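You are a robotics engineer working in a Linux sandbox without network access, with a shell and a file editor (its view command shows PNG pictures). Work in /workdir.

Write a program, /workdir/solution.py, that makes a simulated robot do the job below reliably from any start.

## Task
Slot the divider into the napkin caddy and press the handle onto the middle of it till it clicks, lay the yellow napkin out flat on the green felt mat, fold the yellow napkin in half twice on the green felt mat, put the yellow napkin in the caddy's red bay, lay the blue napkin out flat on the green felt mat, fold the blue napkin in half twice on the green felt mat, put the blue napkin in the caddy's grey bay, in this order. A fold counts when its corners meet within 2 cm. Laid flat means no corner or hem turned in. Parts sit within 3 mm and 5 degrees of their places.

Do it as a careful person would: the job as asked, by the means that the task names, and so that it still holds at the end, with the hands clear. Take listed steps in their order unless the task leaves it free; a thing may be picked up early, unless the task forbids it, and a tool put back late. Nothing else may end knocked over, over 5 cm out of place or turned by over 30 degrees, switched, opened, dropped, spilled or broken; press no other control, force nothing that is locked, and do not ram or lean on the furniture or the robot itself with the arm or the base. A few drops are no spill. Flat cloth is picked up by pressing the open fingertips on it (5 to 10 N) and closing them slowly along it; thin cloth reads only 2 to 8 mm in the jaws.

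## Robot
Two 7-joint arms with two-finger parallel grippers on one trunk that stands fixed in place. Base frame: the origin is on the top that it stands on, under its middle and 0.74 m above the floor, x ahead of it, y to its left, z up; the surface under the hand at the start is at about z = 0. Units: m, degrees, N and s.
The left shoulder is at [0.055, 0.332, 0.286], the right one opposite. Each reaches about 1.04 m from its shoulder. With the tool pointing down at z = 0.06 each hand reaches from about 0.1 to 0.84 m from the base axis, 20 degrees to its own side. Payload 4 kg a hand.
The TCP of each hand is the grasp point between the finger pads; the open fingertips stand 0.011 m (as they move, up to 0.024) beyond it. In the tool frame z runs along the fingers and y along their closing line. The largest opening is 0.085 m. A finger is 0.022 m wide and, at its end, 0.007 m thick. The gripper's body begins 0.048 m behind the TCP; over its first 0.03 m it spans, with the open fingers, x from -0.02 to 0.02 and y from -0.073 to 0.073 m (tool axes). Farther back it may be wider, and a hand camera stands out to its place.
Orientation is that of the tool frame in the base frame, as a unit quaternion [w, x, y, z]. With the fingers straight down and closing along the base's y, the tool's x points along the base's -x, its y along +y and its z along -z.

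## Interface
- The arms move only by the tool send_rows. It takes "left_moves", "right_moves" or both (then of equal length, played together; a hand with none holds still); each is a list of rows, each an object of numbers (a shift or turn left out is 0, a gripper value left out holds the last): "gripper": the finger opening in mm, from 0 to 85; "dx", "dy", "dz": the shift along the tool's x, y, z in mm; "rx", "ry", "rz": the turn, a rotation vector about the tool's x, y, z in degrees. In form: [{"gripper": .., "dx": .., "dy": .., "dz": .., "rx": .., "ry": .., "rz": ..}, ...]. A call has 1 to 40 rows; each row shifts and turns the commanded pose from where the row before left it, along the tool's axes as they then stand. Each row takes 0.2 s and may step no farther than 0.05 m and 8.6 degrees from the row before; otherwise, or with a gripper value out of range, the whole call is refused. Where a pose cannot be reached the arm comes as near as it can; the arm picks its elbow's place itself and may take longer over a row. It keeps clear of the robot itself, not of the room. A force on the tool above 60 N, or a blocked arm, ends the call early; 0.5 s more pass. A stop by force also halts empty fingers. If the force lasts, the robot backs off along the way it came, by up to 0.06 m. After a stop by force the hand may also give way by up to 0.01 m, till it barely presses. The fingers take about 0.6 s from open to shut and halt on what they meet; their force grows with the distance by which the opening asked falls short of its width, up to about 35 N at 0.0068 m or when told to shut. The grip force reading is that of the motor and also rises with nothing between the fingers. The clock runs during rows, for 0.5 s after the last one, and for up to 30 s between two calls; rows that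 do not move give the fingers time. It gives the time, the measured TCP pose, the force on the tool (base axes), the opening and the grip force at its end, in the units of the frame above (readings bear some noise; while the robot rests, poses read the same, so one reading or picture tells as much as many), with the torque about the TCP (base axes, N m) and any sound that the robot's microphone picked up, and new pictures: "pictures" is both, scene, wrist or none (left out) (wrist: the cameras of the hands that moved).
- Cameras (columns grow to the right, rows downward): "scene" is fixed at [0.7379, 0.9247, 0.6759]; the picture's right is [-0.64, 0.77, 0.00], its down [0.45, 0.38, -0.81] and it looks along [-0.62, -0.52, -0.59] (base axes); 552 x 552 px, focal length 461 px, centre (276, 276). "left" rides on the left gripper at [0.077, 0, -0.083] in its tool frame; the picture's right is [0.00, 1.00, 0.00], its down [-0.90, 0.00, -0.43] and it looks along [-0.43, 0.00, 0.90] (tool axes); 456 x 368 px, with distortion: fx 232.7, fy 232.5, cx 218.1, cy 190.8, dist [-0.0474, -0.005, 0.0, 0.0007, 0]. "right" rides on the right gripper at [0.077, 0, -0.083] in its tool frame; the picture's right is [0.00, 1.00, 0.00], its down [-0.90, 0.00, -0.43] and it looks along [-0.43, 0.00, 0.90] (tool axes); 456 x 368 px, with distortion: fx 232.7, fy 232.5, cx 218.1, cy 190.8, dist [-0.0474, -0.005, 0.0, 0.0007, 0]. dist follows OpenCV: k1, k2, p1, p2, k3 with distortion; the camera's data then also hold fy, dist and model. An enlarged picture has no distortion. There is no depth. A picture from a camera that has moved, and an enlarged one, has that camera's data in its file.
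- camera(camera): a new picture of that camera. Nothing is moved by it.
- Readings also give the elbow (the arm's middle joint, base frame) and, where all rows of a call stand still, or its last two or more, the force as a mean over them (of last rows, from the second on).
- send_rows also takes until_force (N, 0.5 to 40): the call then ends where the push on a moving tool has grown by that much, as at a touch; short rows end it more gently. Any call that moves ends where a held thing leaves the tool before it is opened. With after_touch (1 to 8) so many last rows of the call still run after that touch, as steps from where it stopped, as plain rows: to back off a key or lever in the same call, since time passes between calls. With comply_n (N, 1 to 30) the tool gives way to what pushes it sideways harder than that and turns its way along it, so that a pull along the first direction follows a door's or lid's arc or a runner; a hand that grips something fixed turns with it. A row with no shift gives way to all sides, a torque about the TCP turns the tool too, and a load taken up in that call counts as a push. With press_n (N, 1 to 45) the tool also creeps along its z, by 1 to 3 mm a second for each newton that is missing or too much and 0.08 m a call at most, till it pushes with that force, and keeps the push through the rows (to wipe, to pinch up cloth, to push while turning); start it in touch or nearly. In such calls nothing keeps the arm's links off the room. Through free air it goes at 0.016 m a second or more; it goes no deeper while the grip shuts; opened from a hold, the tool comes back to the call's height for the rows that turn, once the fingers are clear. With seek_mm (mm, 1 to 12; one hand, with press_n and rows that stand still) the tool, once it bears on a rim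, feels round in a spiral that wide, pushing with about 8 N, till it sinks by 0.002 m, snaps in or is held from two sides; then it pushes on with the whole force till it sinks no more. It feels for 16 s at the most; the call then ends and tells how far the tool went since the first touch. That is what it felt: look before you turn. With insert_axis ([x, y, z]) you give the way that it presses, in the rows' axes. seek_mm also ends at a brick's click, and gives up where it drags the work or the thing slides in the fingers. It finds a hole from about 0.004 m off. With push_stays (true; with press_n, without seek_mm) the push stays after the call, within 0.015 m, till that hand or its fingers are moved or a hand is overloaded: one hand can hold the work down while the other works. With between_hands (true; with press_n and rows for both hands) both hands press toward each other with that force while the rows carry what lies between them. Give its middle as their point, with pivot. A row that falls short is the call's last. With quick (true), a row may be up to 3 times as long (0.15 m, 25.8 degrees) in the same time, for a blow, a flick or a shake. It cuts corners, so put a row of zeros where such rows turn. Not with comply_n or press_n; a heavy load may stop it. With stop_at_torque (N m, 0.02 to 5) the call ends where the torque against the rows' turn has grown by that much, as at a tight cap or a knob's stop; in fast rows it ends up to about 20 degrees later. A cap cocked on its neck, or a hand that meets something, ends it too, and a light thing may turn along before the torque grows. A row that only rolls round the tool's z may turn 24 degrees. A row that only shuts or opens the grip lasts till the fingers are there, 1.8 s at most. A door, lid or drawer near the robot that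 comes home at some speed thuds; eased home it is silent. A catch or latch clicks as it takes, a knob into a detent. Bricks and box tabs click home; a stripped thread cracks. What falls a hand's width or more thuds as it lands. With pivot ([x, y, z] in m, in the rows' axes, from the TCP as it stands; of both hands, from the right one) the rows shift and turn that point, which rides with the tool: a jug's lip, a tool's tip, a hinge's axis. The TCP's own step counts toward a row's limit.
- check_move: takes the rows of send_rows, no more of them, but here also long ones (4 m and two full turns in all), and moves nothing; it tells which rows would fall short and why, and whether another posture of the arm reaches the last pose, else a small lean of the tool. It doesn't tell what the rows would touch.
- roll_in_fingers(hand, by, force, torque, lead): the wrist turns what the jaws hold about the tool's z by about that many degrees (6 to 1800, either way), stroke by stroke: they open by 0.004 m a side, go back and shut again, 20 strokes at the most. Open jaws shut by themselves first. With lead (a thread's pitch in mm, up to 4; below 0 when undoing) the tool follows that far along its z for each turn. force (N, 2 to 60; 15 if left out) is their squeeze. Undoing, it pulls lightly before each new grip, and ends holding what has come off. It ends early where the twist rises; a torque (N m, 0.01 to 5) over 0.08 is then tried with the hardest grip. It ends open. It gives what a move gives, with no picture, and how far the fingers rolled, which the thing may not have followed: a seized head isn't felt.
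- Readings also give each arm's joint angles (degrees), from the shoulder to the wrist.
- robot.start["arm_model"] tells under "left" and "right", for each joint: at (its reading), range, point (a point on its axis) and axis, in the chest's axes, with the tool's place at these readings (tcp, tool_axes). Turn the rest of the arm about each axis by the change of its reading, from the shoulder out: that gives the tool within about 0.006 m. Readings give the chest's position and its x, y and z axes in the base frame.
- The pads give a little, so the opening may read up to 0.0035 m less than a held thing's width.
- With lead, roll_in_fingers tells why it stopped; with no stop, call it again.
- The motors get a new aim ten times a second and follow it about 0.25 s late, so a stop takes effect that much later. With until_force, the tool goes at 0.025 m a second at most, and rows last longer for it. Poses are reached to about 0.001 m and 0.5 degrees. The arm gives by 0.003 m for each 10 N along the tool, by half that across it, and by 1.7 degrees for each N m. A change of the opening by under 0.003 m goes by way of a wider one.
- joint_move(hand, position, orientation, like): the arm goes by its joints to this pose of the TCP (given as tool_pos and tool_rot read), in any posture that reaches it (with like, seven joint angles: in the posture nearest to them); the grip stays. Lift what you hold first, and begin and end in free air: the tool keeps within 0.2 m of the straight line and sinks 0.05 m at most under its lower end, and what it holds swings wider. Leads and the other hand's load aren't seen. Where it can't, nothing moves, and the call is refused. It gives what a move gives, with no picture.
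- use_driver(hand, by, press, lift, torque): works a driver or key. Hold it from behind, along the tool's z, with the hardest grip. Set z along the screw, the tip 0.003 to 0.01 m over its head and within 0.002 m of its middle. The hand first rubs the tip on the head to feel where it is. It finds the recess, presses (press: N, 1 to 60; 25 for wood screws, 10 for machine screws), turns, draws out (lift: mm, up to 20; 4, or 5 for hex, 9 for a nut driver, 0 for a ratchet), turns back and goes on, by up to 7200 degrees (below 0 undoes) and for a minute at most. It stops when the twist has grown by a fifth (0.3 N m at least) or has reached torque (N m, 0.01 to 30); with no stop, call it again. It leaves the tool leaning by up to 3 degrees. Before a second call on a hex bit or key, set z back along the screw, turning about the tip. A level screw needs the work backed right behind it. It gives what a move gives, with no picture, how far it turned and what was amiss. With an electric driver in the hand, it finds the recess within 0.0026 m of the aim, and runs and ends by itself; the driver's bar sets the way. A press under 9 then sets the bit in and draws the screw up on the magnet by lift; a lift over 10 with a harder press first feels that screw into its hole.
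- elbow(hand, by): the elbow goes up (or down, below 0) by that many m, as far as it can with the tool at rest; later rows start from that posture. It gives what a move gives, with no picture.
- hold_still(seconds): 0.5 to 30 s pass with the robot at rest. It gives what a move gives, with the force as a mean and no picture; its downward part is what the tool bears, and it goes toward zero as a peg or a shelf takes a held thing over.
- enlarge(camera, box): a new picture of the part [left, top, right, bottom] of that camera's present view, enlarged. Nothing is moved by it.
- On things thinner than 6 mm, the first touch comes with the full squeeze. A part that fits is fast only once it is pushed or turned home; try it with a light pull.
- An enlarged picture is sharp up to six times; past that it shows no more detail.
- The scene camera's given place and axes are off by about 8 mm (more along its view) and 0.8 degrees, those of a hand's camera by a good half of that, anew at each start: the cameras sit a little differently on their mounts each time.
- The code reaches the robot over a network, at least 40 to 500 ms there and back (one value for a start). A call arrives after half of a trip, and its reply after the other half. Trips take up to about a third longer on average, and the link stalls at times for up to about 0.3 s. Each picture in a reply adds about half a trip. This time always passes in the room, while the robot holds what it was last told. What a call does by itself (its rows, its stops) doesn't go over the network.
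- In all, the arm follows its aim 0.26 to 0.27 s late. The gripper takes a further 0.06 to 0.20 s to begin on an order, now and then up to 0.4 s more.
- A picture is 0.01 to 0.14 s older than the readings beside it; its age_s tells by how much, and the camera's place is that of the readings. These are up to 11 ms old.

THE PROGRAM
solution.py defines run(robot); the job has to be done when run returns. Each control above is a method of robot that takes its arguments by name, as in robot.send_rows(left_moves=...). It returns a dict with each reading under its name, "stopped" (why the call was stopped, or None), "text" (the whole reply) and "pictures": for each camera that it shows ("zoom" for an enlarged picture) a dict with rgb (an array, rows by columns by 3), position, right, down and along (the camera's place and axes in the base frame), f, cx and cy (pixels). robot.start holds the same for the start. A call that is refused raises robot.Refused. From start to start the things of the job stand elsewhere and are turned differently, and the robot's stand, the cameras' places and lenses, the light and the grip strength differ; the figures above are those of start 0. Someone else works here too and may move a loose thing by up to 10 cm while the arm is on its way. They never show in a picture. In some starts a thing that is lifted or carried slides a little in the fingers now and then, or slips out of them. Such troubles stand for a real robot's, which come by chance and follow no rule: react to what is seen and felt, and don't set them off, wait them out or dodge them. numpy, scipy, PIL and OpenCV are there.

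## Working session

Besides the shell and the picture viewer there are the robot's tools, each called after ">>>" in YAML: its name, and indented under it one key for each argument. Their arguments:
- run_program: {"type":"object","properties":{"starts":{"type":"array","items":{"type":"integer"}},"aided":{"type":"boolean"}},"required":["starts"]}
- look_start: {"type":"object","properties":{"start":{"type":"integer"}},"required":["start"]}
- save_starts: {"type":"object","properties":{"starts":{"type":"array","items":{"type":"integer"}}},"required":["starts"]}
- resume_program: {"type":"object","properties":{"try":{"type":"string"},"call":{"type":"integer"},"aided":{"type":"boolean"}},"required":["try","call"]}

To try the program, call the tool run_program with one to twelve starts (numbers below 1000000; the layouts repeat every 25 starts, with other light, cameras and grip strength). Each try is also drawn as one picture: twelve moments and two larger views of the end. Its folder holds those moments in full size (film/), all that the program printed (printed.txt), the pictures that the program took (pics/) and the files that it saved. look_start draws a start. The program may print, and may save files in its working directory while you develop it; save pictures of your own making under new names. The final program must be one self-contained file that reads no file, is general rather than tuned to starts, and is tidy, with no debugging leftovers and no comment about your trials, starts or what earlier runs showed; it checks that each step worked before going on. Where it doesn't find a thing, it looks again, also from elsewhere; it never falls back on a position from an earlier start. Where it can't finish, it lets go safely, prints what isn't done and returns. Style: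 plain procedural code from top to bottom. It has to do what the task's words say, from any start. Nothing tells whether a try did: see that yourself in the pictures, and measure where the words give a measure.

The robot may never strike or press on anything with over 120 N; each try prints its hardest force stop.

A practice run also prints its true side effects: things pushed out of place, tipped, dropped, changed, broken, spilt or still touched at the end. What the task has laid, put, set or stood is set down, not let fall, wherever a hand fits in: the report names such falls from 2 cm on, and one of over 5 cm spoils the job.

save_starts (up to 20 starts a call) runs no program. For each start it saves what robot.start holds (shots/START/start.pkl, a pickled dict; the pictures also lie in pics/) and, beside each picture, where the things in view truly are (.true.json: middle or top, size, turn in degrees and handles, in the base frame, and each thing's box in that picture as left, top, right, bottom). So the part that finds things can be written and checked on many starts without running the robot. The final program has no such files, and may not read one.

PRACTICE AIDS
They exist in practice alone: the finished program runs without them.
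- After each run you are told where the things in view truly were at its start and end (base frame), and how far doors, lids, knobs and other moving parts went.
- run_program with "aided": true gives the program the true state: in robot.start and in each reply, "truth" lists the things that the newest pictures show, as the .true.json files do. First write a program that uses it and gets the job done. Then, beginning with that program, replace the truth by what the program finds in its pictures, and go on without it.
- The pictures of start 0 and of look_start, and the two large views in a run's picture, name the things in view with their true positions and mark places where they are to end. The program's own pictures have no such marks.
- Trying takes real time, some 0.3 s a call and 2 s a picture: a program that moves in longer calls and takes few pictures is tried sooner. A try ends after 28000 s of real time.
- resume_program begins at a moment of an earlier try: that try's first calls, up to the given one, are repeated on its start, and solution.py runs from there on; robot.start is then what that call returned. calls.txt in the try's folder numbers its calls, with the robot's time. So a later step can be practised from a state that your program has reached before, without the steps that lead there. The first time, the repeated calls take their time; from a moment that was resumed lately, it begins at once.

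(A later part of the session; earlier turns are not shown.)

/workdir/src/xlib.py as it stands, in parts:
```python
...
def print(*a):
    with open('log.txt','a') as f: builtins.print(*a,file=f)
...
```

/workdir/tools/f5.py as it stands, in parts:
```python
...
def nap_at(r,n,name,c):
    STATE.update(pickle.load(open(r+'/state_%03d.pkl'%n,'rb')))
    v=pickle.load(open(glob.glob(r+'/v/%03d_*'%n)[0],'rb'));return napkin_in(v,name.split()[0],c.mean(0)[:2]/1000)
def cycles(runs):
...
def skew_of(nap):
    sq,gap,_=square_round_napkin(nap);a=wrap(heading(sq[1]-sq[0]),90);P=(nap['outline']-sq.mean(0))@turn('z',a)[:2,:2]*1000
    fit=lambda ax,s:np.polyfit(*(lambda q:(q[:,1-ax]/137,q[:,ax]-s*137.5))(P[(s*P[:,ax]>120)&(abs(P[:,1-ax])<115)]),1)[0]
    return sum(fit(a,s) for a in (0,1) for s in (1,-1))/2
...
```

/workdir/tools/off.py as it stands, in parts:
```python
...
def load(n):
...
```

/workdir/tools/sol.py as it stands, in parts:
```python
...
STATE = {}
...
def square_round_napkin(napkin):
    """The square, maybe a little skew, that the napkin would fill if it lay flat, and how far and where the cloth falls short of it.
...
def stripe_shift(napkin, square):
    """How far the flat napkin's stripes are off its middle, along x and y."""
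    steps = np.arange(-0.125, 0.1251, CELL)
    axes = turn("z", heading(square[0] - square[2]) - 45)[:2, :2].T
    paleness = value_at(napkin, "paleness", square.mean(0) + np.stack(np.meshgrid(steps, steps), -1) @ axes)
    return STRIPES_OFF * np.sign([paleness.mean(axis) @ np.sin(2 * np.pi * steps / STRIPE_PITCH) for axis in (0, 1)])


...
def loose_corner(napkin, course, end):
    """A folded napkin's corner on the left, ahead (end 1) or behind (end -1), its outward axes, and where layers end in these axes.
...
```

>>> run_program:
  starts: [1315,1312,1308,1304,1320,1313,1314,1319,1317,1309,1303,1316]
  aided: true

```text
start 1315: the program ran to its end; ended at 294 s after 112 calls; force stops 0; side effects: none; picture: runs/096_start1315/film.png
truly, at the start (base frame, m): napkin caddy middle [0.231, 0.672, 0.02], turned 90.0 degrees; caddy divider middle [0.146, 0.672, 0.044], turned 90.0 degrees; caddy handle middle [0.321, 0.672, 0.017], turned 100.0 degrees; yellow napkin middle [0.356, 0.083, 0.016], its own corners [[0.363, -0.022, 0.001], [0.411, 0.061, 0.001], [0.266, 0.169, 0.006], [0.32, 0.014, 0.001]], 32% lying open; green felt mat top [0.25, 0.375, 0.003], turned 90.0 degrees; caddy's red bay top [0.322, 0.672, 0.006], turned 90.0 degrees; blue napkin middle [0.126, 0.089, 0.017], its own corners [[0.127, 0.08, 0.002], [0.053, 0.146, 0.001], [0.076, 0.19, 0.001], [0.228, 0.107, 0.001]], 32% lying open; caddy's grey bay top [0.14, 0.672, 0.006], turned 90.0 degrees; teal sock middle [0.27, -0.11, 0.004], its own corners (two of the hem, then the upper outer ends) [[0.413, -0.142, 0.005], [0.276, -0.044, 0.005], [0.119, -0.122, 0.006], [0.147, -0.172, 0.007]], the middle of its top edge [0.299, -0.114, 0.001], 100% lying open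; teal sock middle [0.27, -0.215, 0.004], its own corners (two of the hem, then the upper outer ends) [[0.413, -0.247, 0.005], [0.276, -0.149, 0.005], [0.119, -0.227, 0.006], [0.147, -0.277, 0.007]], the middle of its top edge [0.299, -0.219, 0.001], 100% lying open
truly, at the end (base frame, m): napkin caddy middle [0.231, 0.672, 0.02], turned 90.0 degrees; caddy divider middle [0.146, 0.672, 0.044], turned 90.0 degrees; caddy handle middle [0.321, 0.672, 0.017], turned 100.0 degrees; yellow napkin middle [0.352, 0.277, 0.006], its own corners [[0.416, 0.341, 0.004], [0.412, 0.342, 0.004], [0.414, 0.346, 0.008], [0.417, 0.341, 0.005]], 27% lying open; green felt mat top [0.25, 0.375, 0.003], turned 90.0 degrees; caddy's red bay top [0.322, 0.672, 0.006], turned 90.0 degrees; blue napkin middle [0.126, 0.089, 0.017], its own corners [[0.127, 0.08, 0.002], [0.053, 0.146, 0.001], [0.076, 0.19, 0.001], [0.228, 0.107, 0.001]], 32% lying open; teal sock middle [0.27, -0.11, 0.004], its own corners (two of the hem, then the upper outer ends) [[0.413, -0.142, 0.005], [0.276, -0.044, 0.005], [0.119, -0.122, 0.006], [0.147, -0.172, 0.007]], the middle of its top edge [0.299, -0.114, 0.001], 100% lying open; teal sock middle [0.27, -0.215, 0.004], its own corners (two of the hem, then the upper outer ends) [[0.413, -0.247, 0.005], [0.276, -0.149, 0.005], [0.119, -0.227, 0.006], [0.147, -0.277, 0.007]], the middle of its top edge [0.299, -0.219, 0.001], 100% lying open

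start 1312: the program ran to its end; ended at 323 s after 127 calls; force stops 0; side effects: yellow napkin is still touched; picture: runs/096_start1312/film.png
truly, at the start (base frame, m): napkin caddy middle [0.123, 0.73, 0.02], turned -82.0 degrees; caddy divider middle [0.208, 0.742, 0.044], turned -82.0 degrees; caddy handle middle [0.034, 0.718, 0.017], turned -72.0 degrees; yellow napkin middle [0.323, 0.159, 0.018], its own corners [[0.34, 0.05, 0.006], [0.364, 0.141, 0.001], [0.237, 0.251, 0.004], [0.269, 0.116, 0.001]], 27% lying open; green felt mat top [0.2, 0.425, 0.003], turned 90.0 degrees; caddy's red bay top [0.034, 0.718, 0.006], turned -82.0 degrees; blue napkin middle [0.039, 0.126, 0.015], its own corners [[0.047, 0.109, 0.004], [-0.054, 0.132, 0.023], [-0.054, 0.214, 0.001], [0.138, 0.17, 0.001]], 37% lying open; caddy's grey bay top [0.213, 0.743, 0.006], turned -82.0 degrees; teal sock middle [0.22, -0.06, 0.004], its own corners (two of the hem, then the upper outer ends) [[0.363, -0.092, 0.005], [0.226, 0.006, 0.005], [0.069, -0.072, 0.006], [0.097, -0.122, 0.007]], the middle of its top edge [0.249, -0.064, 0.001], 100% lying open; teal sock middle [0.22, -0.165, 0.004], its own corners (two of the hem, then the upper outer ends) [[0.363, -0.197, 0.005], [0.226, -0.099, 0.005], [0.069, -0.177, 0.006], [0.097, -0.227, 0.007]], the middle of its top edge [0.249, -0.169, 0.001], 100% lying open
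truly, at the end (base frame, m): napkin caddy middle [0.123, 0.73, 0.02], turned -82.0 degrees; caddy divider middle [0.208, 0.742, 0.044], turned -82.0 degrees; caddy handle middle [0.034, 0.718, 0.017], turned -72.0 degrees; yellow napkin middle [0.316, 0.327, 0.005], its own corners [[0.183, 0.393, 0.005], [0.182, 0.398, 0.005], [0.453, 0.38, 0.021], [0.453, 0.383, 0.021]], 50% lying open; green felt mat top [0.2, 0.425, 0.003], turned 90.0 degrees; caddy's red bay top [0.034, 0.718, 0.006], turned -82.0 degrees; blue napkin middle [0.039, 0.126, 0.015], its own corners [[0.047, 0.109, 0.004], [-0.054, 0.132, 0.023], [-0.054, 0.214, 0.001], [0.138, 0.17, 0.001]], 37% lying open; caddy's grey bay top [0.213, 0.743, 0.006], turned -82.0 degrees; teal sock middle [0.22, -0.06, 0.004], its own corners (two of the hem, then the upper outer ends) [[0.363, -0.092, 0.005], [0.226, 0.006, 0.005], [0.069, -0.072, 0.006], [0.097, -0.122, 0.007]], the middle of its top edge [0.249, -0.064, 0.001], 100% lying open; teal sock middle [0.22, -0.165, 0.004], its own corners (two of the hem, then the upper outer ends) [[0.363, -0.197, 0.005], [0.226, -0.099, 0.005], [0.069, -0.177, 0.006], [0.097, -0.227, 0.007]], the middle of its top edge [0.249, -0.169, 0.001], 100% lying open

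start 1308: the program ran to its end; ended at 292 s after 120 calls; force stops 0; side effects: none; picture: runs/096_start1308/film.png
truly, at the start (base frame, m): napkin caddy middle [0.253, 0.674, 0.02], turned 91.0 degrees; caddy divider middle [0.168, 0.672, 0.044], turned 91.0 degrees; caddy handle middle [0.343, 0.676, 0.017], turned 101.0 degrees; yellow napkin middle [0.348, 0.108, 0.014], its own corners [[0.34, 0.005, 0.001], [0.413, 0.085, 0.001], [0.273, 0.205, 0.011], [0.293, 0.067, 0.001]], 35% lying open; green felt mat top [0.25, 0.375, 0.003], turned 90.0 degrees; caddy's red bay top [0.344, 0.676, 0.006], turned 91.0 degrees; blue napkin middle [0.126, 0.089, 0.016], its own corners [[0.138, 0.056, 0.001], [0.039, 0.107, 0.007], [0.041, 0.185, 0.016], [0.238, 0.124, 0.001]], 38% lying open; caddy's grey bay top [0.162, 0.672, 0.006], turned 91.0 degrees; teal sock middle [0.27, -0.11, 0.004], its own corners (two of the hem, then the upper outer ends) [[0.413, -0.142, 0.005], [0.276, -0.044, 0.005], [0.119, -0.122, 0.006], [0.147, -0.172, 0.007]], the middle of its top edge [0.299, -0.114, 0.001], 100% lying open; teal sock middle [0.27, -0.215, 0.004], its own corners (two of the hem, then the upper outer ends) [[0.413, -0.247, 0.005], [0.276, -0.149, 0.005], [0.119, -0.227, 0.006], [0.147, -0.277, 0.007]], the middle of its top edge [0.299, -0.219, 0.001], 100% lying open
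truly, at the end (base frame, m): napkin caddy middle [0.253, 0.674, 0.02], turned 91.0 degrees; caddy divider middle [0.168, 0.672, 0.044], turned 91.0 degrees; caddy handle middle [0.343, 0.676, 0.017], turned 101.0 degrees; yellow napkin middle [0.364, 0.275, 0.007], its own corners [[0.423, 0.344, 0.004], [0.426, 0.34, 0.004], [0.424, 0.344, 0.009], [0.416, 0.35, 0.009]], 27% lying open; green felt mat top [0.25, 0.375, 0.003], turned 90.0 degrees; caddy's red bay top [0.344, 0.676, 0.006], turned 91.0 degrees; blue napkin middle [0.126, 0.089, 0.016], its own corners [[0.138, 0.056, 0.001], [0.039, 0.107, 0.007], [0.041, 0.185, 0.017], [0.243, 0.124, 0.001]], 38% lying open; teal sock middle [0.27, -0.11, 0.004], its own corners (two of the hem, then the upper outer ends) [[0.413, -0.142, 0.005], [0.276, -0.044, 0.005], [0.119, -0.122, 0.006], [0.147, -0.172, 0.007]], the middle of its top edge [0.299, -0.114, 0.001], 100% lying open; teal sock middle [0.27, -0.215, 0.004], its own corners (two of the hem, then the upper outer ends) [[0.413, -0.247, 0.005], [0.276, -0.149, 0.005], [0.119, -0.227, 0.006], [0.147, -0.277, 0.007]], the middle of its top edge [0.299, -0.219, 0.001], 100% lying open

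start 1304: the program ran to its end; ended at 314 s after 124 calls; force stops 0; side effects: none; picture: runs/096_start1304/film.png
truly, at the start (base frame, m): napkin caddy middle [0.16, 0.679, 0.02], turned 91.0 degrees; caddy divider middle [0.075, 0.677, 0.044], turned 91.0 degrees; caddy handle middle [0.25, 0.68, 0.017], turned 101.0 degrees; yellow napkin middle [0.388, 0.102, 0.017], its own corners [[0.371, 0.003, 0.002], [0.428, 0.071, 0.001], [0.337, 0.21, 0.007], [0.329, 0.079, 0.001]], 30% lying open; green felt mat top [0.25, 0.375, 0.003], turned 90.0 degrees; caddy's red bay top [0.251, 0.68, 0.006], turned 91.0 degrees; blue napkin middle [0.15, 0.084, 0.017], its own corners [[0.162, 0.036, 0.001], [0.067, 0.104, 0.007], [0.095, 0.207, 0.005], [0.259, 0.091, 0.001]], 38% lying open; caddy's grey bay top [0.069, 0.677, 0.006], turned 91.0 degrees; teal sock middle [0.27, -0.11, 0.004], its own corners (two of the hem, then the upper outer ends) [[0.413, -0.142, 0.005], [0.276, -0.044, 0.005], [0.119, -0.122, 0.006], [0.147, -0.172, 0.007]], the middle of its top edge [0.299, -0.114, 0.001], 100% lying open; teal sock middle [0.27, -0.215, 0.004], its own corners (two of the hem, then the upper outer ends) [[0.413, -0.247, 0.005], [0.276, -0.149, 0.005], [0.119, -0.227, 0.006], [0.147, -0.277, 0.007]], the middle of its top edge [0.299, -0.219, 0.001], 100% lying open
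truly, at the end (base frame, m): napkin caddy middle [0.16, 0.679, 0.02], turned 91.0 degrees; caddy divider middle [0.075, 0.677, 0.044], turned 91.0 degrees; caddy handle middle [0.25, 0.68, 0.017], turned 101.0 degrees; yellow napkin middle [0.352, 0.277, 0.007], its own corners [[0.413, 0.343, 0.009], [0.415, 0.341, 0.009], [0.412, 0.345, 0.011], [0.408, 0.345, 0.007]], 27% lying open; green felt mat top [0.25, 0.375, 0.003], turned 90.0 degrees; caddy's red bay top [0.251, 0.68, 0.006], turned 91.0 degrees; blue napkin middle [0.15, 0.084, 0.017], its own corners [[0.162, 0.036, 0.001], [0.067, 0.104, 0.008], [0.095, 0.207, 0.005], [0.259, 0.094, 0.001]], 38% lying open; teal sock middle [0.27, -0.11, 0.004], its own corners (two of the hem, then the upper outer ends) [[0.413, -0.142, 0.005], [0.276, -0.044, 0.005], [0.119, -0.122, 0.006], [0.147, -0.172, 0.007]], the middle of its top edge [0.299, -0.114, 0.001], 100% lying open; teal sock middle [0.27, -0.215, 0.004], its own corners (two of the hem, then the upper outer ends) [[0.413, -0.247, 0.005], [0.276, -0.149, 0.005], [0.119, -0.227, 0.006], [0.147, -0.277, 0.007]], the middle of its top edge [0.299, -0.219, 0.001], 100% lying open

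start 1320: the program ran to its end; ended at 317 s after 129 calls; force stops 0; side effects: none; picture: runs/096_start1320/film.png
truly, at the start (base frame, m): napkin caddy middle [0.25, 0.679, 0.02], turned 93.0 degrees; caddy divider middle [0.165, 0.675, 0.044], turned 93.0 degrees; caddy handle middle [0.34, 0.683, 0.017], turned 103.0 degrees; yellow napkin middle [0.385, 0.081, 0.018], its own corners [[0.376, -0.02, 0.001], [0.412, 0.059, 0.002], [0.328, 0.189, 0.006], [0.335, 0.058, 0.001]], 28% lying open; green felt mat top [0.25, 0.375, 0.003], turned 90.0 degrees; caddy's red bay top [0.341, 0.683, 0.006], turned 93.0 degrees; blue napkin middle [0.122, 0.086, 0.015], its own corners [[0.109, 0.03, 0.001], [0.031, 0.125, 0.001], [0.068, 0.18, 0.003], [0.192, 0.112, 0.001]], 38% lying open; caddy's grey bay top [0.16, 0.675, 0.006], turned 93.0 degrees; teal sock middle [0.27, -0.11, 0.004], its own corners (two of the hem, then the upper outer ends) [[0.413, -0.142, 0.005], [0.276, -0.044, 0.005], [0.119, -0.122, 0.006], [0.147, -0.172, 0.007]], the middle of its top edge [0.299, -0.114, 0.001], 100% lying open; teal sock middle [0.27, -0.215, 0.004], its own corners (two of the hem, then the upper outer ends) [[0.413, -0.247, 0.005], [0.276, -0.149, 0.005], [0.119, -0.227, 0.006], [0.147, -0.277, 0.007]], the middle of its top edge [0.299, -0.219, 0.001], 100% lying open
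truly, at the end (base frame, m): napkin caddy middle [0.25, 0.679, 0.02], turned 93.0 degrees; caddy divider middle [0.165, 0.675, 0.044], turned 93.0 degrees; caddy handle middle [0.34, 0.683, 0.017], turned 103.0 degrees; yellow napkin middle [0.353, 0.279, 0.006], its own corners [[0.417, 0.346, 0.005], [0.415, 0.341, 0.006], [0.412, 0.348, 0.006], [0.41, 0.347, 0.005]], 26% lying open; green felt mat top [0.25, 0.375, 0.003], turned 90.0 degrees; caddy's red bay top [0.341, 0.683, 0.006], turned 93.0 degrees; blue napkin middle [0.122, 0.086, 0.015], its own corners [[0.109, 0.03, 0.001], [0.031, 0.125, 0.001], [0.068, 0.18, 0.003], [0.192, 0.112, 0.001]], 38% lying open; caddy's grey bay top [0.16, 0.675, 0.006], turned 93.0 degrees; teal sock middle [0.27, -0.11, 0.004], its own corners (two of the hem, then the upper outer ends) [[0.413, -0.142, 0.005], [0.276, -0.044, 0.005], [0.119, -0.122, 0.006], [0.147, -0.172, 0.007]], the middle of its top edge [0.299, -0.114, 0.001], 100% lying open; teal sock middle [0.27, -0.215, 0.004], its own corners (two of the hem, then the upper outer ends) [[0.413, -0.247, 0.005], [0.276, -0.149, 0.005], [0.119, -0.227, 0.006], [0.147, -0.277, 0.007]], the middle of its top edge [0.299, -0.219, 0.001], 100% lying open

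start 1313: the program ran to its end; ended at 307 s after 114 calls; force stops 0; side effects: none; picture: runs/096_start1313/film.png
truly, at the start (base frame, m): napkin caddy middle [0.215, 0.676, 0.02], turned 89.0 degrees; caddy divider middle [0.13, 0.677, 0.044], turned 89.0 degrees; caddy handle middle [0.305, 0.675, 0.017], turned 99.0 degrees; yellow napkin middle [0.362, 0.095, 0.017], its own corners [[0.347, 0.001, 0.003], [0.403, 0.069, 0.001], [0.3, 0.187, 0.005], [0.307, 0.047, 0.001]], 28% lying open; green felt mat top [0.25, 0.375, 0.003], turned 90.0 degrees; caddy's red bay top [0.305, 0.675, 0.006], turned 89.0 degrees; blue napkin middle [0.129, 0.114, 0.015], its own corners [[0.131, 0.057, 0.001], [0.037, 0.125, 0.001], [0.091, 0.262, 0.004], [0.218, 0.125, 0.001]], 41% lying open; caddy's grey bay top [0.124, 0.677, 0.006], turned 89.0 degrees; teal sock middle [0.27, -0.11, 0.004], its own corners (two of the hem, then the upper outer ends) [[0.413, -0.142, 0.005], [0.276, -0.044, 0.005], [0.119, -0.122, 0.006], [0.147, -0.172, 0.007]], the middle of its top edge [0.299, -0.114, 0.001], 100% lying open; teal sock middle [0.27, -0.215, 0.004], its own corners (two of the hem, then the upper outer ends) [[0.413, -0.247, 0.005], [0.276, -0.149, 0.005], [0.119, -0.227, 0.006], [0.147, -0.277, 0.007]], the middle of its top edge [0.299, -0.219, 0.001], 100% lying open
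truly, at the end (base frame, m): napkin caddy middle [0.215, 0.676, 0.02], turned 89.0 degrees; caddy divider middle [0.13, 0.677, 0.044], turned 89.0 degrees; caddy handle middle [0.305, 0.675, 0.017], turned 99.0 degrees; yellow napkin middle [0.354, 0.281, 0.007], its own corners [[0.409, 0.352, 0.004], [0.417, 0.341, 0.004], [0.416, 0.351, 0.008], [0.406, 0.357, 0.009]], 27% lying open; green felt mat top [0.25, 0.375, 0.003], turned 90.0 degrees; caddy's red bay top [0.305, 0.675, 0.006], turned 89.0 degrees; blue napkin middle [0.129, 0.115, 0.015], its own corners [[0.131, 0.057, 0.001], [0.037, 0.125, 0.001], [0.092, 0.263, 0.004], [0.218, 0.125, 0.001]], 41% lying open; caddy's grey bay top [0.124, 0.677, 0.006], turned 89.0 degrees; teal sock middle [0.27, -0.11, 0.004], its own corners (two of the hem, then the upper outer ends) [[0.413, -0.142, 0.005], [0.276, -0.044, 0.005], [0.119, -0.122, 0.006], [0.147, -0.172, 0.007]], the middle of its top edge [0.299, -0.114, 0.001], 100% lying open; teal sock middle [0.27, -0.215, 0.004], its own corners (two of the hem, then the upper outer ends) [[0.413, -0.247, 0.005], [0.276, -0.149, 0.005], [0.119, -0.227, 0.006], [0.147, -0.277, 0.007]], the middle of its top edge [0.299, -0.219, 0.001], 100% lying open

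start 1314: the program ran to its end; ended at 298 s after 100 calls; force stops 0; side effects: yellow napkin is still touched; picture: runs/096_start1314/film.png
truly, at the start (base frame, m): napkin caddy middle [0.24, 0.678, 0.02], turned 88.0 degrees; caddy divider middle [0.155, 0.682, 0.044], turned 88.0 degrees; caddy handle middle [0.33, 0.674, 0.017], turned 98.0 degrees; yellow napkin middle [0.382, 0.142, 0.016], its own corners [[0.432, 0.046, 0.001], [0.454, 0.121, 0.001], [0.273, 0.188, 0.015], [0.352, 0.093, 0.001]], 33% lying open; green felt mat top [0.25, 0.375, 0.003], turned 90.0 degrees; caddy's red bay top [0.33, 0.674, 0.006], turned 88.0 degrees; blue napkin middle [0.139, 0.054, 0.017], its own corners [[0.152, 0.021, 0.001], [0.065, 0.094, 0.012], [0.071, 0.16, 0.001], [0.255, 0.075, 0.001]], 38% lying open; caddy's grey bay top [0.149, 0.682, 0.006], turned 88.0 degrees; teal sock middle [0.27, -0.11, 0.004], its own corners (two of the hem, then the upper outer ends) [[0.413, -0.142, 0.005], [0.276, -0.044, 0.005], [0.119, -0.122, 0.006], [0.147, -0.172, 0.007]], the middle of its top edge [0.299, -0.114, 0.001], 100% lying open
truly, at the end (base frame, m): napkin caddy middle [0.24, 0.678, 0.02], turned 88.0 degrees; caddy divider middle [0.155, 0.682, 0.044], turned 88.0 degrees; caddy handle middle [0.33, 0.674, 0.017], turned 98.0 degrees; yellow napkin middle [0.537, 0.35, 0.234], its own corners [[0.536, 0.294, 0.174], [0.509, 0.48, 0.29], [0.519, 0.415, 0.099], [0.626, 0.258, 0.179]], 17% lying open; green felt mat top [0.25, 0.375, 0.003], turned 90.0 degrees; caddy's red bay top [0.33, 0.674, 0.006], turned 88.0 degrees; blue napkin middle [0.139, 0.054, 0.017], its own corners [[0.152, 0.021, 0.001], [0.065, 0.094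, 0.012], [0.071, 0.16, 0.001], [0.255, 0.075, 0.001]], 38% lying open; caddy's grey bay top [0.149, 0.682, 0.006], turned 88.0 degrees
Setback: stopped in row 18 (left hand): the held thing left the tool; the commanded pose is now the measured one

start 1319: the program ran to its end; ended at 328 s after 119 calls; force stops 0; side effects: yellow napkin is still touched; picture: runs/096_start1319/film.png
truly, at the start (base frame, m): napkin caddy middle [0.18, 0.725, 0.02], turned 94.0 degrees; caddy divider middle [0.095, 0.72, 0.044], turned 94.0 degrees; caddy handle middle [0.27, 0.731, 0.017], turned 104.0 degrees; yellow napkin middle [0.334, 0.145, 0.018], its own corners [[0.347, 0.042, 0.001], [0.384, 0.124, 0.001], [0.259, 0.236, 0.004], [0.288, 0.112, 0.001]], 32% lying open; green felt mat top [0.2, 0.425, 0.003], turned 90.0 degrees; caddy's red bay top [0.27, 0.731, 0.006], turned 94.0 degrees; blue napkin middle [0.054, 0.13, 0.017], its own corners [[0.047, 0.086, 0.004], [-0.024, 0.167, 0.014], [-0.01, 0.245, 0.001], [0.138, 0.134, 0.002]], 36% lying open; caddy's grey bay top [0.089, 0.719, 0.006], turned 94.0 degrees; teal sock middle [0.22, -0.06, 0.004], its own corners (two of the hem, then the upper outer ends) [[0.363, -0.092, 0.005], [0.226, 0.006, 0.005], [0.069, -0.072, 0.006], [0.097, -0.122, 0.007]], the middle of its top edge [0.249, -0.064, 0.001], 100% lying open; teal sock middle [0.22, -0.165, 0.004], its own corners (two of the hem, then the upper outer ends) [[0.363, -0.197, 0.005], [0.226, -0.099, 0.005], [0.069, -0.177, 0.006], [0.097, -0.227, 0.007]], the middle of its top edge [0.249, -0.169, 0.001], 100% lying open
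truly, at the end (base frame, m): napkin caddy middle [0.18, 0.725, 0.02], turned 94.0 degrees; caddy divider middle [0.095, 0.72, 0.044], turned 94.0 degrees; caddy handle middle [0.27, 0.731, 0.017], turned 104.0 degrees; yellow napkin middle [0.257, 0.326, 0.053], its own corners [[0.367, 0.396, 0.004], [0.359, 0.397, 0.004], [0.206, 0.387, 0.152], [0.219, 0.381, 0.146]], 33% lying open; green felt mat top [0.2, 0.425, 0.003], turned 90.0 degrees; caddy's red bay top [0.27, 0.731, 0.006], turned 94.0 degrees; blue napkin middle [0.054, 0.13, 0.017], its own corners [[0.047, 0.086, 0.004], [-0.024, 0.167, 0.014], [-0.01, 0.245, 0.001], [0.138, 0.134, 0.002]], 36% lying open; caddy's grey bay top [0.089, 0.719, 0.006], turned 94.0 degrees; teal sock middle [0.22, -0.06, 0.004], its own corners (two of the hem, then the upper outer ends) [[0.363, -0.092, 0.005], [0.226, 0.006, 0.005], [0.069, -0.072, 0.006], [0.097, -0.122, 0.007]], the middle of its top edge [0.249, -0.064, 0.001], 100% lying open; teal sock middle [0.22, -0.165, 0.004], its own corners (two of the hem, then the upper outer ends) [[0.363, -0.197, 0.005], [0.226, -0.099, 0.005], [0.069, -0.177, 0.006], [0.097, -0.227, 0.007]], the middle of its top edge [0.249, -0.169, 0.001], 100% lying open

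start 1317: the program ran to its end; ended at 282 s after 101 calls; force stops 0; side effects: none; picture: runs/096_start1317/film.png
truly, at the start (base frame, m): napkin caddy middle [0.259, 0.669, 0.02], turned 92.0 degrees; caddy divider middle [0.174, 0.666, 0.044], turned 92.0 degrees; caddy handle middle [0.349, 0.672, 0.017], turned 102.0 degrees; yellow napkin middle [0.403, 0.111, 0.018], its own corners [[0.413, 0.015, 0.001], [0.472, 0.099, 0.001], [0.304, 0.193, 0.005], [0.344, 0.067, 0.004]], 27% lying open; green felt mat top [0.25, 0.375, 0.003], turned 90.0 degrees; caddy's red bay top [0.35, 0.672, 0.006], turned 92.0 degrees; blue napkin middle [0.121, 0.068, 0.016], its own corners [[0.118, 0.039, 0.001], [0.037, 0.103, 0.014], [0.082, 0.188, 0.001], [0.235, 0.071, 0.001]], 37% lying open; caddy's grey bay top [0.169, 0.666, 0.006], turned 92.0 degrees; teal sock middle [0.27, -0.11, 0.004], its own corners (two of the hem, then the upper outer ends) [[0.413, -0.142, 0.005], [0.276, -0.044, 0.005], [0.119, -0.122, 0.006], [0.147, -0.172, 0.007]], the middle of its top edge [0.299, -0.114, 0.001], 100% lying open
truly, at the end (base frame, m): napkin caddy middle [0.259, 0.669, 0.02], turned 92.0 degrees; caddy divider middle [0.174, 0.666, 0.044], turned 92.0 degrees; caddy handle middle [0.349, 0.672, 0.017], turned 102.0 degrees; yellow napkin middle [0.362, 0.272, 0.007], its own corners [[0.426, 0.339, 0.006], [0.416, 0.34, 0.004], [0.421, 0.341, 0.013], [0.424, 0.338, 0.007]], 26% lying open; green felt mat top [0.25, 0.375, 0.003], turned 90.0 degrees; caddy's red bay top [0.35, 0.672, 0.006], turned 92.0 degrees; blue napkin middle [0.121, 0.068, 0.016], its own corners [[0.118, 0.039, 0.001], [0.037, 0.103, 0.014], [0.082,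 0.188, 0.001], [0.235, 0.071, 0.001]], 37% lying open; teal sock middle [0.27, -0.11, 0.004], its own corners (two of the hem, then the upper outer ends) [[0.413, -0.142, 0.005], [0.276, -0.044, 0.005], [0.119, -0.122, 0.006], [0.147, -0.172, 0.007]], the middle of its top edge [0.299, -0.114, 0.001], 100% lying open; teal sock middle [0.27, -0.215, 0.004], its own corners (two of the hem, then the upper outer ends) [[0.413, -0.247, 0.005], [0.276, -0.149, 0.005], [0.119, -0.227, 0.006], [0.147, -0.277, 0.007]], the middle of its top edge [0.299, -0.219, 0.001], 100% lying open

start 1309: the program ran to its end; ended at 331 s after 125 calls; force stops 0; side effects: none; picture: runs/096_start1309/film.png
truly, at the start (base frame, m): napkin caddy middle [0.144, 0.731, 0.02], turned 91.0 degrees; caddy divider middle [0.059, 0.729, 0.044], turned 91.0 degrees; caddy handle middle [0.234, 0.733, 0.017], turned 101.0 degrees; yellow napkin middle [0.332, 0.2, 0.017], its own corners [[0.347, 0.098, 0.001], [0.402, 0.176, 0.001], [0.246, 0.298, 0.006], [0.27, 0.15, 0.001]], 28% lying open; green felt mat top [0.2, 0.425, 0.003], turned 90.0 degrees; caddy's red bay top [0.235, 0.733, 0.006], turned 91.0 degrees; blue napkin middle [0.082, 0.12, 0.016], its own corners [[0.096, 0.099, 0.004], [-0.004, 0.131, 0.008], [0.003, 0.216, 0.001], [0.193, 0.161, 0.001]], 37% lying open; caddy's grey bay top [0.054, 0.729, 0.006], turned 91.0 degrees; teal sock middle [0.22, -0.06, 0.004], its own corners (two of the hem, then the upper outer ends) [[0.363, -0.092, 0.005], [0.226, 0.006, 0.005], [0.069, -0.072, 0.006], [0.097, -0.122, 0.007]], the middle of its top edge [0.249, -0.064, 0.001], 100% lying open; teal sock middle [0.22, -0.165, 0.004], its own corners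 (two of the hem, then the upper outer ends) [[0.363, -0.197, 0.005], [0.226, -0.099, 0.005], [0.069, -0.177, 0.006], [0.097, -0.227, 0.007]], the middle of its top edge [0.249, -0.169, 0.001], 100% lying open
truly, at the end (base frame, m): napkin caddy middle [0.144, 0.731, 0.02], turned 91.0 degrees; caddy divider middle [0.059, 0.729, 0.044], turned 91.0 degrees; caddy handle middle [0.234, 0.733, 0.017], turned 101.0 degrees; yellow napkin middle [0.312, 0.327, 0.003], its own corners [[0.447, 0.381, -0.019], [0.179, 0.397, 0.004], [0.179, 0.395, 0.005], [0.45, 0.386, -0.009]], 51% lying open; green felt mat top [0.2, 0.425, 0.003], turned 90.0 degrees; caddy's red bay top [0.235, 0.733, 0.006], turned 91.0 degrees; blue napkin middle [0.082, 0.12, 0.016], its own corners [[0.096, 0.099, 0.004], [-0.004, 0.131, 0.008], [0.003, 0.216, 0.001], [0.193, 0.161, 0.001]], 37% lying open; caddy's grey bay top [0.054, 0.729, 0.006], turned 91.0 degrees; teal sock middle [0.22, -0.06, 0.004], its own corners (two of the hem, then the upper outer ends) [[0.363, -0.092, 0.005], [0.226, 0.006, 0.005], [0.069, -0.072, 0.006], [0.097, -0.122, 0.007]], the middle of its top edge [0.249, -0.064, 0.001], 100% lying open; teal sock middle [0.22, -0.165, 0.004], its own corners (two of the hem, then the upper outer ends) [[0.363, -0.197, 0.005], [0.226, -0.099, 0.005], [0.069, -0.177, 0.006], [0.097, -0.227, 0.007]], the middle of its top edge [0.249, -0.169, 0.001], 100% lying open

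start 1303: the program ran to its end; ended at 352 s after 145 calls; force stops 0; side effects: yellow napkin is still touched; picture: runs/096_start1303/film.png
truly, at the start (base frame, m): napkin caddy middle [0.216, 0.725, 0.02], turned 90.0 degrees; caddy divider middle [0.131, 0.726, 0.044], turned 90.0 degrees; caddy handle middle [0.306, 0.725, 0.017], turned 100.0 degrees; yellow napkin middle [0.381, 0.18, 0.02], its own corners [[0.356, 0.071, 0.001], [0.432, 0.139, 0.002], [0.328, 0.29, 0.006], [0.326, 0.157, 0.001]], 28% lying open; green felt mat top [0.25, 0.425, 0.003], turned 90.0 degrees; caddy's red bay top [0.307, 0.725, 0.006], turned 90.0 degrees; blue napkin middle [0.108, 0.119, 0.017], its own corners [[0.115, 0.084, 0.01], [0.019, 0.133, 0.009], [0.034, 0.212, 0.003], [0.212, 0.145, 0.001]], 37% lying open; caddy's grey bay top [0.126, 0.726, 0.006], turned 90.0 degrees; teal sock middle [0.27, -0.06, 0.004], its own corners (two of the hem, then the upper outer ends) [[0.413, -0.092, 0.005], [0.276, 0.006, 0.005], [0.119, -0.072, 0.006], [0.147, -0.122, 0.007]], the middle of its top edge [0.299, -0.064, 0.001], 100% lying open; teal sock middle [0.27, -0.165, 0.004], its own corners (two of the hem, then the upper outer ends) [[0.413, -0.197, 0.005], [0.276, -0.099, 0.005], [0.119, -0.177, 0.006], [0.147, -0.227, 0.007]], the middle of its top edge [0.299, -0.169, 0.001], 100% lying open
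truly, at the end (base frame, m): napkin caddy middle [0.216, 0.725, 0.02], turned 90.0 degrees; caddy divider middle [0.131, 0.726, 0.044], turned 90.0 degrees; caddy handle middle [0.306, 0.725, 0.017], turned 100.0 degrees; yellow napkin middle [0.281, 0.395, 0.006], its own corners [[0.143, 0.259, 0.004], [0.164, 0.522, 0.016], [0.389, 0.526, 0.02], [0.383, 0.261, 0.004]], 89% lying open; green felt mat top [0.25, 0.425, 0.003], turned 90.0 degrees; caddy's red bay top [0.307, 0.725, 0.006], turned 90.0 degrees; blue napkin middle [0.108, 0.119, 0.017], its own corners [[0.115, 0.084, 0.01], [0.019, 0.133, 0.009], [0.034, 0.212, 0.003], [0.212, 0.145, 0.001]], 37% lying open; caddy's grey bay top [0.126, 0.726, 0.006], turned 90.0 degrees; teal sock middle [0.27, -0.06, 0.004], its own corners (two of the hem, then the upper outer ends) [[0.413, -0.092, 0.005], [0.276, 0.006, 0.005], [0.119, -0.072, 0.006], [0.147, -0.122, 0.007]], the middle of its top edge [0.299, -0.064, 0.001], 100% lying open

start 1316: the program ran to its end; ended at 351 s after 127 calls; force stops 0; side effects: yellow napkin is still touched; picture: runs/096_start1316/film.png
truly, at the start (base frame, m): napkin caddy middle [0.214, 0.732, 0.02], turned 92.0 degrees; caddy divider middle [0.129, 0.728, 0.044], turned 92.0 degrees; caddy handle middle [0.304, 0.735, 0.017], turned 102.0 degrees; yellow napkin middle [0.355, 0.188, 0.02], its own corners [[0.348, 0.092, 0.001], [0.389, 0.167, 0.001], [0.298, 0.295, 0.006], [0.302, 0.163, 0.001]], 28% lying open; green felt mat top [0.2, 0.425, 0.003], turned 90.0 degrees; caddy's red bay top [0.304, 0.735, 0.006], turned 92.0 degrees; blue napkin middle [0.05, 0.134, 0.016], its own corners [[0.041, 0.103, 0.006], [-0.016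, 0.195, 0.001], [0.003, 0.248, 0.001], [0.139, 0.153, 0.001]], 36% lying open; caddy's grey bay top [0.123, 0.728, 0.006], turned 92.0 degrees; teal sock middle [0.22, -0.06, 0.004], its own corners (two of the hem, then the upper outer ends) [[0.363, -0.092, 0.005], [0.226, 0.006, 0.005], [0.069, -0.072, 0.006], [0.097, -0.122, 0.007]], the middle of its top edge [0.249, -0.064, 0.001], 100% lying open; teal sock middle [0.22, -0.165, 0.004], its own corners (two of the hem, then the upper outer ends) [[0.363, -0.197, 0.005], [0.226, -0.099, 0.005], [0.069, -0.177, 0.006], [0.097, -0.227, 0.007]], the middle of its top edge [0.249, -0.169, 0.001], 100% lying open
truly, at the end (base frame, m): napkin caddy middle [0.214, 0.732, 0.02], turned 92.0 degrees; caddy divider middle [0.129, 0.728, 0.044], turned 92.0 degrees; caddy handle middle [0.304, 0.735, 0.017], turned 102.0 degrees; yellow napkin middle [0.288, 0.263, 0.015], its own corners [[0.276, 0.286, 0.003], [0.362, 0.182, 0.001], [0.326, 0.334, 0.019], [0.302, 0.261, 0.009]], 23% lying open; green felt mat top [0.2, 0.425, 0.003], turned 90.0 degrees; caddy's red bay top [0.304, 0.735, 0.006], turned 92.0 degrees; blue napkin middle [0.05, 0.134, 0.016], its own corners [[0.041, 0.103, 0.006], [-0.016, 0.195, 0.001], [0.003, 0.248, 0.001], [0.139, 0.153, 0.001]], 36% lying open; caddy's grey bay top [0.123, 0.728, 0.006], turned 92.0 degrees; teal sock middle [0.22, -0.06, 0.004], its own corners (two of the hem, then the upper outer ends) [[0.363, -0.092, 0.005], [0.226, 0.006, 0.005], [0.069, -0.072, 0.006], [0.097, -0.122, 0.007]], the middle of its top edge [0.249, -0.064, 0.001], 100% lying open; teal sock middle [0.22, -0.165, 0.004], its own corners (two of the hem, then the upper outer ends) [[0.363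, -0.197, 0.005], [0.226, -0.099, 0.005], [0.069, -0.177, 0.006], [0.097, -0.227, 0.007]], the middle of its top edge [0.249, -0.169, 0.001], 100% lying open
Setback: stopped in row 29 (left hand): the held thing left the tool; the commanded pose is now the measured one
```

```bash
cd /workdir; for r in runs/096*; do echo "== ${r#*start}"; grep -E "NOTE (J|jog|F2|r )|ERROR" $r/log.txt | grep -v Timeout | sed 's/^\[[0-9]* //; s/s\] NOTE//; s/ z .*//' | awk '$0!=p{printf "%s | ",$0} {p=$0}'; echo; done
```

```text
== 1303

== 1304
258 J 3 2 9 1 bot 497 332 226 344 | 258 jog r -7 -1 p2 w45 c0 | 268 J 1 3 2 0 bot 496 333 226 344 | 275 J 2 3 3 -3 bot 495 334 226 344 | 275 r 272 132 g4 s2 b2 | 313 F2@124 8 | 313 r 139 134 g4 s7 b3 | 
== 1308
236 J -3 12 -1 3 bot 494 334 220 337 | 236 jog l 3 -10 p2 w45 c0 | 247 J -2 5 3 3 bot 494 333 220 337 | 253 J -1 5 3 3 bot 494 333 220 337 | 253 r 272 132 g4 s5 b0 | 291 F2@120 14 | 291 r 137 137 g4 s13 b8 | 
== 1309
290 J 2 13 -3 -2 bot 448 381 179 397 | 290 jog l 0 -11 p4 w45 c1 | 300 J 0 7 0 -2 bot 448 381 179 397 | 307 J 3 6 0 -2 bot 447 381 179 397 | 307 jog l -1 -4 p2 w45 c1 | 319 J 1 6 0 -2 bot 448 381 179 397 | 326 J 3 5 0 -2 bot 447 381 179 397 | 326 r 272 131 g5 s5 b-1 | 
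== 1312
294 J -8 18 -4 -5 bot 455 379 179 398 | 294 jog l 6 -16 p4 w0 c0 | 304 J -4 5 1 -5 bot 452 379 180 398 | 311 J -4 5 2 -5 bot 452 379 179 398 | 311 r 271 134 g6 s3 b0 | 
== 1313
249 J 2 11 0 6 bot 494 333 225 335 | 249 jog l 0 -9 p2 w0 c0 | 259 J 1 4 1 6 bot 494 333 225 335 | 266 J 3 3 1 6 bot 494 334 225 335 | 266 r 268 132 g4 s4 b3 | 306 F2@114 20 | 306 r 138 138 g4 s14 b6 | 
== 1314
160s] ERROR Setback('stopped in row 18 (left hand): the held thing left the tool; the commanded pose is now the measured one') open_up:1453 > <lambda>:1379 > trail:1385 > move:281 > play:259 | 
== 1315
232 J 5 0 8 -2 bot 495 344 223 346 | 232 jog r -6 2 p2 w45 c0 | 243 J 2 3 3 -1 bot 494 346 223 346 | 250 J 2 3 3 -2 bot 493 346 223 346 | 250 r 270 133 g3 s4 b0 | 293 F2@112 6 | 293 r 138 135 g3 s8 b4 | 
== 1316
335s] ERROR Setback('stopped in row 29 (left hand): the held thing left the tool; the commanded pose is now the measured one') <lambda>:1349 > spread_by_pair:1360 > shift:285 > move:281 > play:259 | 
== 1317
239 J 5 1 1 -16 bot 489 331 218 335 | 239 r 272 129 g4 s12 b0 | 280 F2@101 10 | 280 r 139 134 g3 s6 b4 | 
== 1319
264 J 18 -21 18 2 bot 439 380 172 394 | 264 jog r -16 -2 p2 w0 c2 | 276 J 9 -4 1 -2 bot 436 383 172 394 | 283 J 9 -4 2 -3 bot 436 383 172 393 | 283 jog l 0 6 p4 w0 c0 | 294 J 10 2 2 -3 bot 435 383 172 394 | 301 J 10 2 2 -3 bot 435 383 172 394 | 301 r 271 133 g5 s2 b0 | 
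== 1320
226 J 4 7 14 1 bot 495 328 223 345 | 226 jog r -12 -1 p4 w45 c0 | 236 J 1 8 6 0 bot 494 330 223 345 | 243 J 1 9 4 -1 bot 494 329 223 345 | 243 jog l -2 -7 p2 w45 c0 | 253 J -1 9 6 -2 bot 495 329 223 345 | 260 J -1 9 6 -2 bot 495 329 223 345 | 260 jog r -4 2 p4 w45 c0 | 269 J 0 9 5 -1 bot 494 329 223 345 | 276 J 0 9 4 -2 bot 494 329 223 345 | 276 r 272 132 g3 s2 b0 | 316 F2@129 7 | 316 r 138 134 g3 s6 b2 | 
```

```bash
cd /workdir; cat > /tmp/u1.py <<'E'
import sys; sys.path.insert(0,'/workdir/tools')
from f5 import *
out=[]
for c in cycles(['086','087','09']):
    if 'F1' not in c: continue
    fl=nap_at(c['r'],c['flat'][0],c['name'],c['flat'][1]);st=stripe_shift(fl,square_round_napkin(fl)[0]);looks=[c['F1']]
    if '096' in c['r']:
        T=[(int(m.group(1)),m.group(2),np.array(eval(m.group(3)))*1000) for m in re.finditer(r'\[(\d+) \d+s\] TRUTH (\w*) \w+ napkin (\[\[.*?\]\])',open(c['r']+'/log.txt').read())]
        raw=[t[2] for t in T if t[0]==c['F1'][0]][0];o=[np.linalg.norm(raw-p,axis=1).argmin() for p in c['F1'][1]]
        looks+=[(n,q[o]) for n,tag,q in T if tag=='JOGGED']
        if 'F2' in c: d=c['F2'][1];d=d-d[2]*[1,1,0];print(c['id'],c['cls'],c['flat'][1][:,2],' '.join('%3d,%3d,%2d'%tuple(p) for p in d[[0,1,3]]))
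    for n,f in looks:
        nap=nap_at(c['r'],n,c['name'],f);out.append(dict(id=c['id'],n=n,f=f,nap=nap,st=st,cls=c['cls'],z=c['flat'][1][:,2],front=STATE['front'],skew=skew_of(fl),r=c['r']))
pickle.dump(out,open('/tmp/f1.pkl','wb'));print(len(out))
E
timeout 100 python3 /tmp/u1.py; cat > /tmp/u2.py <<'E'
import sys; sys.path.insert(0,'/workdir/tools')
from f5 import *
R=[]
for o in pickle.load(open('/tmp/f1.pkl','rb')):
    STATE['stripes']=o['st'];nap=o['nap'];f=o['f'];t=np.r_[(f[0]-f[1])[:2],(f[3]-f[2])[:2]];row=[]
    for end in (1,-1):
        corner,axes,layers=loose_corner(nap,0,end);line=(nap['outline']-corner)@axes.T
        ox=np.percentile(line[(line[:,1]>-0.034)&(line[:,1]<-0.008)&(line[:,0]>-0.04),0],75)
        s=line[abs(line[:,0]+0.024)<0.011,1];oy=np.median(s[s>-0.06]);fy=np.median(s[s<-0.06])
        row+=[ox-layers[0,0],oy-layers[0,1],layers[0,1]-fy]
    R.append(np.r_[t,1000*np.array(row),o['z'][0],o['skew']])
    print('%s%s %d,%d %d,%d|%.0f %.0f %.0f|%.0f %.0f %.0f'%(o['id'],o['cls'],*R[-1][:-2]),end=' ; ')
np.save('/tmp/R.npy',R)
E
python3 /tmp/u2.py
```

```text
71
962ye 1,8 7,-1|-5 -1 133|2 1 134 ; 964ye 5,4 10,5|-3 -1 130|6 1 129 ; 965yo 1,7 -2,5|-3 -1 130|2 1 130 ; 966yo 5,13 -3,-2|0 -0 137|1 2 133 ; 967yo -1,5 -6,0|-2 0 132|-0 -0 132 ; 968yo -14,73 -27,2|-2 0 160|-0 0 133 ; 969ye 3,5 5,0|-3 0 135|2 2 133 ; 970ye 19,7 10,8|-13 -1 129|9 1 129 ; 971yo -27,75 -33,-17|2 -28 159|-25 -44 146 ; 973yo 5,4 0,-1|-1 -1 131|3 3 129 ; 974yo 1,7 -4,0|-1 -0 138|1 1 136 ; 975ye 20,2 6,1|-3 -1 130|5 -0 131 ; 977yo 0,11 1,2|-9 -0 126|2 -1 120 ; 978yo 3,6 0,0|-2 -1 132|1 1 131 ; 979yo -273,-5 -271,-8|1 -4 283|0 -4 275 ; 979yo -273,-6 -271,-9|1 -4 283|1 -4 276 ; 979yo -273,-5 -271,-7|1 -4 283|1 -4 276 ; 979yo -273,-4 -271,-7|2 -4 282|-0 -5 276 ; 980ye -2,11 1,-3|-2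 0 133|3 0 133 ; 982ye 2,-1 5,3|-2 -0 134|4 1 135 ; 983ye 14,2 11,-2|-5 -0 129|6 2 131 ; 984yo -10,11 -14,-16|4 -0 137|1 18 117 ; 1000ye -1,11 1,3|-3 -1 125|2 -0 131 ; 1001ye 10,2 6,2|-6 -1 131|6 1 129 ; 987ye 10,7 9,-1|-8 -2 133|6 2 133 ; 988yo -6,5 -13,-14|1 0 134|-0 16 116 ; 989ye 17,9 5,1|-5 0 129|1 0 132 ; 990yo 0,8 -5,-2|-2 -1 132|3 3 132 ; 991ye -3,2 3,2|-9 -0 132|1 0 132 ; 992yo -8,9 1,2|-2 -1 128|2 2 129 ; 993yo -16,5 -9,-27|10 0 133|5 26 100 ; 994yo -8,18 -12,1|6 -1 138|1 2 136 ; 995ye 10,2 6,-4|-9 -1 128|4 0 132 ; 1100bo -2,15 -6,1|-2 -2 129|1 2 133 ; 1101be -4,4 -23,-12|-7 1 131|9 27 114 ; 1102be 1,4 -10,-38|-5 -0 131|5 31 116 ; 1102bo 1,15 -2,1|-3 -2 129|0 1 134 ; 1109be -8,9 -14,13|6 1 134|-7 -5 118 ; 1110be -8,13 -18,-33|1 0 132|-4 29 119 ; 1111be 1,9 -1,1|-4 1 131|3 2 130 ; 1114bo 8,4 -2,0|-1 -0 127|2 1 130 ; 1121be -1,2 -9,-35|1 2 129|0 30 119 ; 1121bo -5,14 -9,6|-2 -0 130|3 1 131 ; 1200yo -1,-1 -14,15|0 1 130|1 1 134 ; 1201yo 4,16 0,3|-3 -2 130|2 3 130 ; 1201bo -1,14 -7,6|-2 -2 128|2 2 128 ; 1202yo -7,16 -9,0|0 -2 129|-1 1 133 ; 1202yo -8,10 -8,-2|2 -1 128|1 2 135 ; 1205yo -11,1 -9,-11|4 0 129|-0 15 115 ; 1205yo 2,2 -3,-2|-3 1 134|0 3 129 ; 1205yo -4,15 -7,-2|3 0 134|-1 3 130 ; 1208yo -5,22 -9,1|-1 -2 128|2 0 133 ; 1208yo -5,13 -7,2|-2 -1 128|2 1 129 ; 1208yo -7,13 -6,0|-0 -1 126|1 0 133 ; 1209yo -4,11 -7,-1|3 0 134|2 2 131 ; 1209bo -7,14 -8,-2|3 1 132|1 0 132 ; 1210ye 17,8 10,-4|-5 -1 131|5 2 133 ; 1210yo -6,8 -6,2|-2 -1 136|1 1 135 ; 1210be 6,1 6,8|-0 -1 137|4 -0 136 ; 1212yo -4,13 -8,0|0 1 137|1 2 135 ; 1212yo 8,1 3,-6|-0 -1 134|-0 3 131 ; 1214ye 7,5 9,1|-8 -1 134|6 -0 135 ; 1216ye 2,6 5,0|-4 -1 131|3 1 131 ; 1219yo -13,14 -11,0|-2 0 136|1 2 137 ; 1219ye 1,11 10,6|-0 0 133|7 1 135 ; 1219ye 5,13 12,13|0 -2 136|5 -1 137 ; 1219yo -7,11 2,-1|-1 -3 136|1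 2 134 ; 1221ye 17,-2 9,1|-5 0 128|5 0 132 ; 1221be 6,8 10,6|-2 -1 130|5 1 133 ; 1221be 2,4 10,0|-2 -2 131|5 0 132 ; 1221be 3,10 7,3|-3 -2 132|4 1 134 ; 
```

```bash
cd /workdir; grep -c . runs/096_start1313/log.txt; grep -n "NOTE F\|TRUTH" runs/096_start1313/log.txt | tail -n 8 | cut -c1-110; ls runs/096_start1313/d | tail -n 12 | tr '\n' ' '
```

```text
49
18:[69 188s] TRUTH  yellow napkin [[0.213, 0.236, 0.004], [0.471, 0.232, 0.002], [0.462, 0.499, 0.001], [0.211
23:[78 212s] TRUTH  yellow napkin [[0.128, 0.237, 0.004], [0.4, 0.235, 0.004], [0.405, 0.505, 0.004], [0.131, 
28:[91 249s] TRUTH  yellow napkin [[0.225, 0.341, 0.004], [0.225, 0.335, 0.004], [0.494, 0.333, -0.013], [0.49
30:[91 249s] NOTE F1@91 6 13
34:[100 266s] TRUTH JOGGED yellow napkin [[0.226, 0.341, 0.004], [0.225, 0.335, 0.004], [0.494, 0.334, -0.013]
43:[108 292s] TRUTH HALF yellow napkin [[0.409, 0.352, 0.004], [0.416, 0.34, 0.005], [0.273, 0.33, 0.149], [0.
46:[114 306s] TRUTH  yellow napkin [[0.409, 0.352, 0.004], [0.417, 0.341, 0.004], [0.416, 0.351, 0.008], [0.40
48:[114 306s] NOTE F2@114 20
043_pick.png 050_hang.png 056_pick.png 063_hang.png 070_slide.png 079_flat.png 091_fold1.png 096_jog.png 100_jogged.png 104_shut.png 108_half.png 114_fold2.png 
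```

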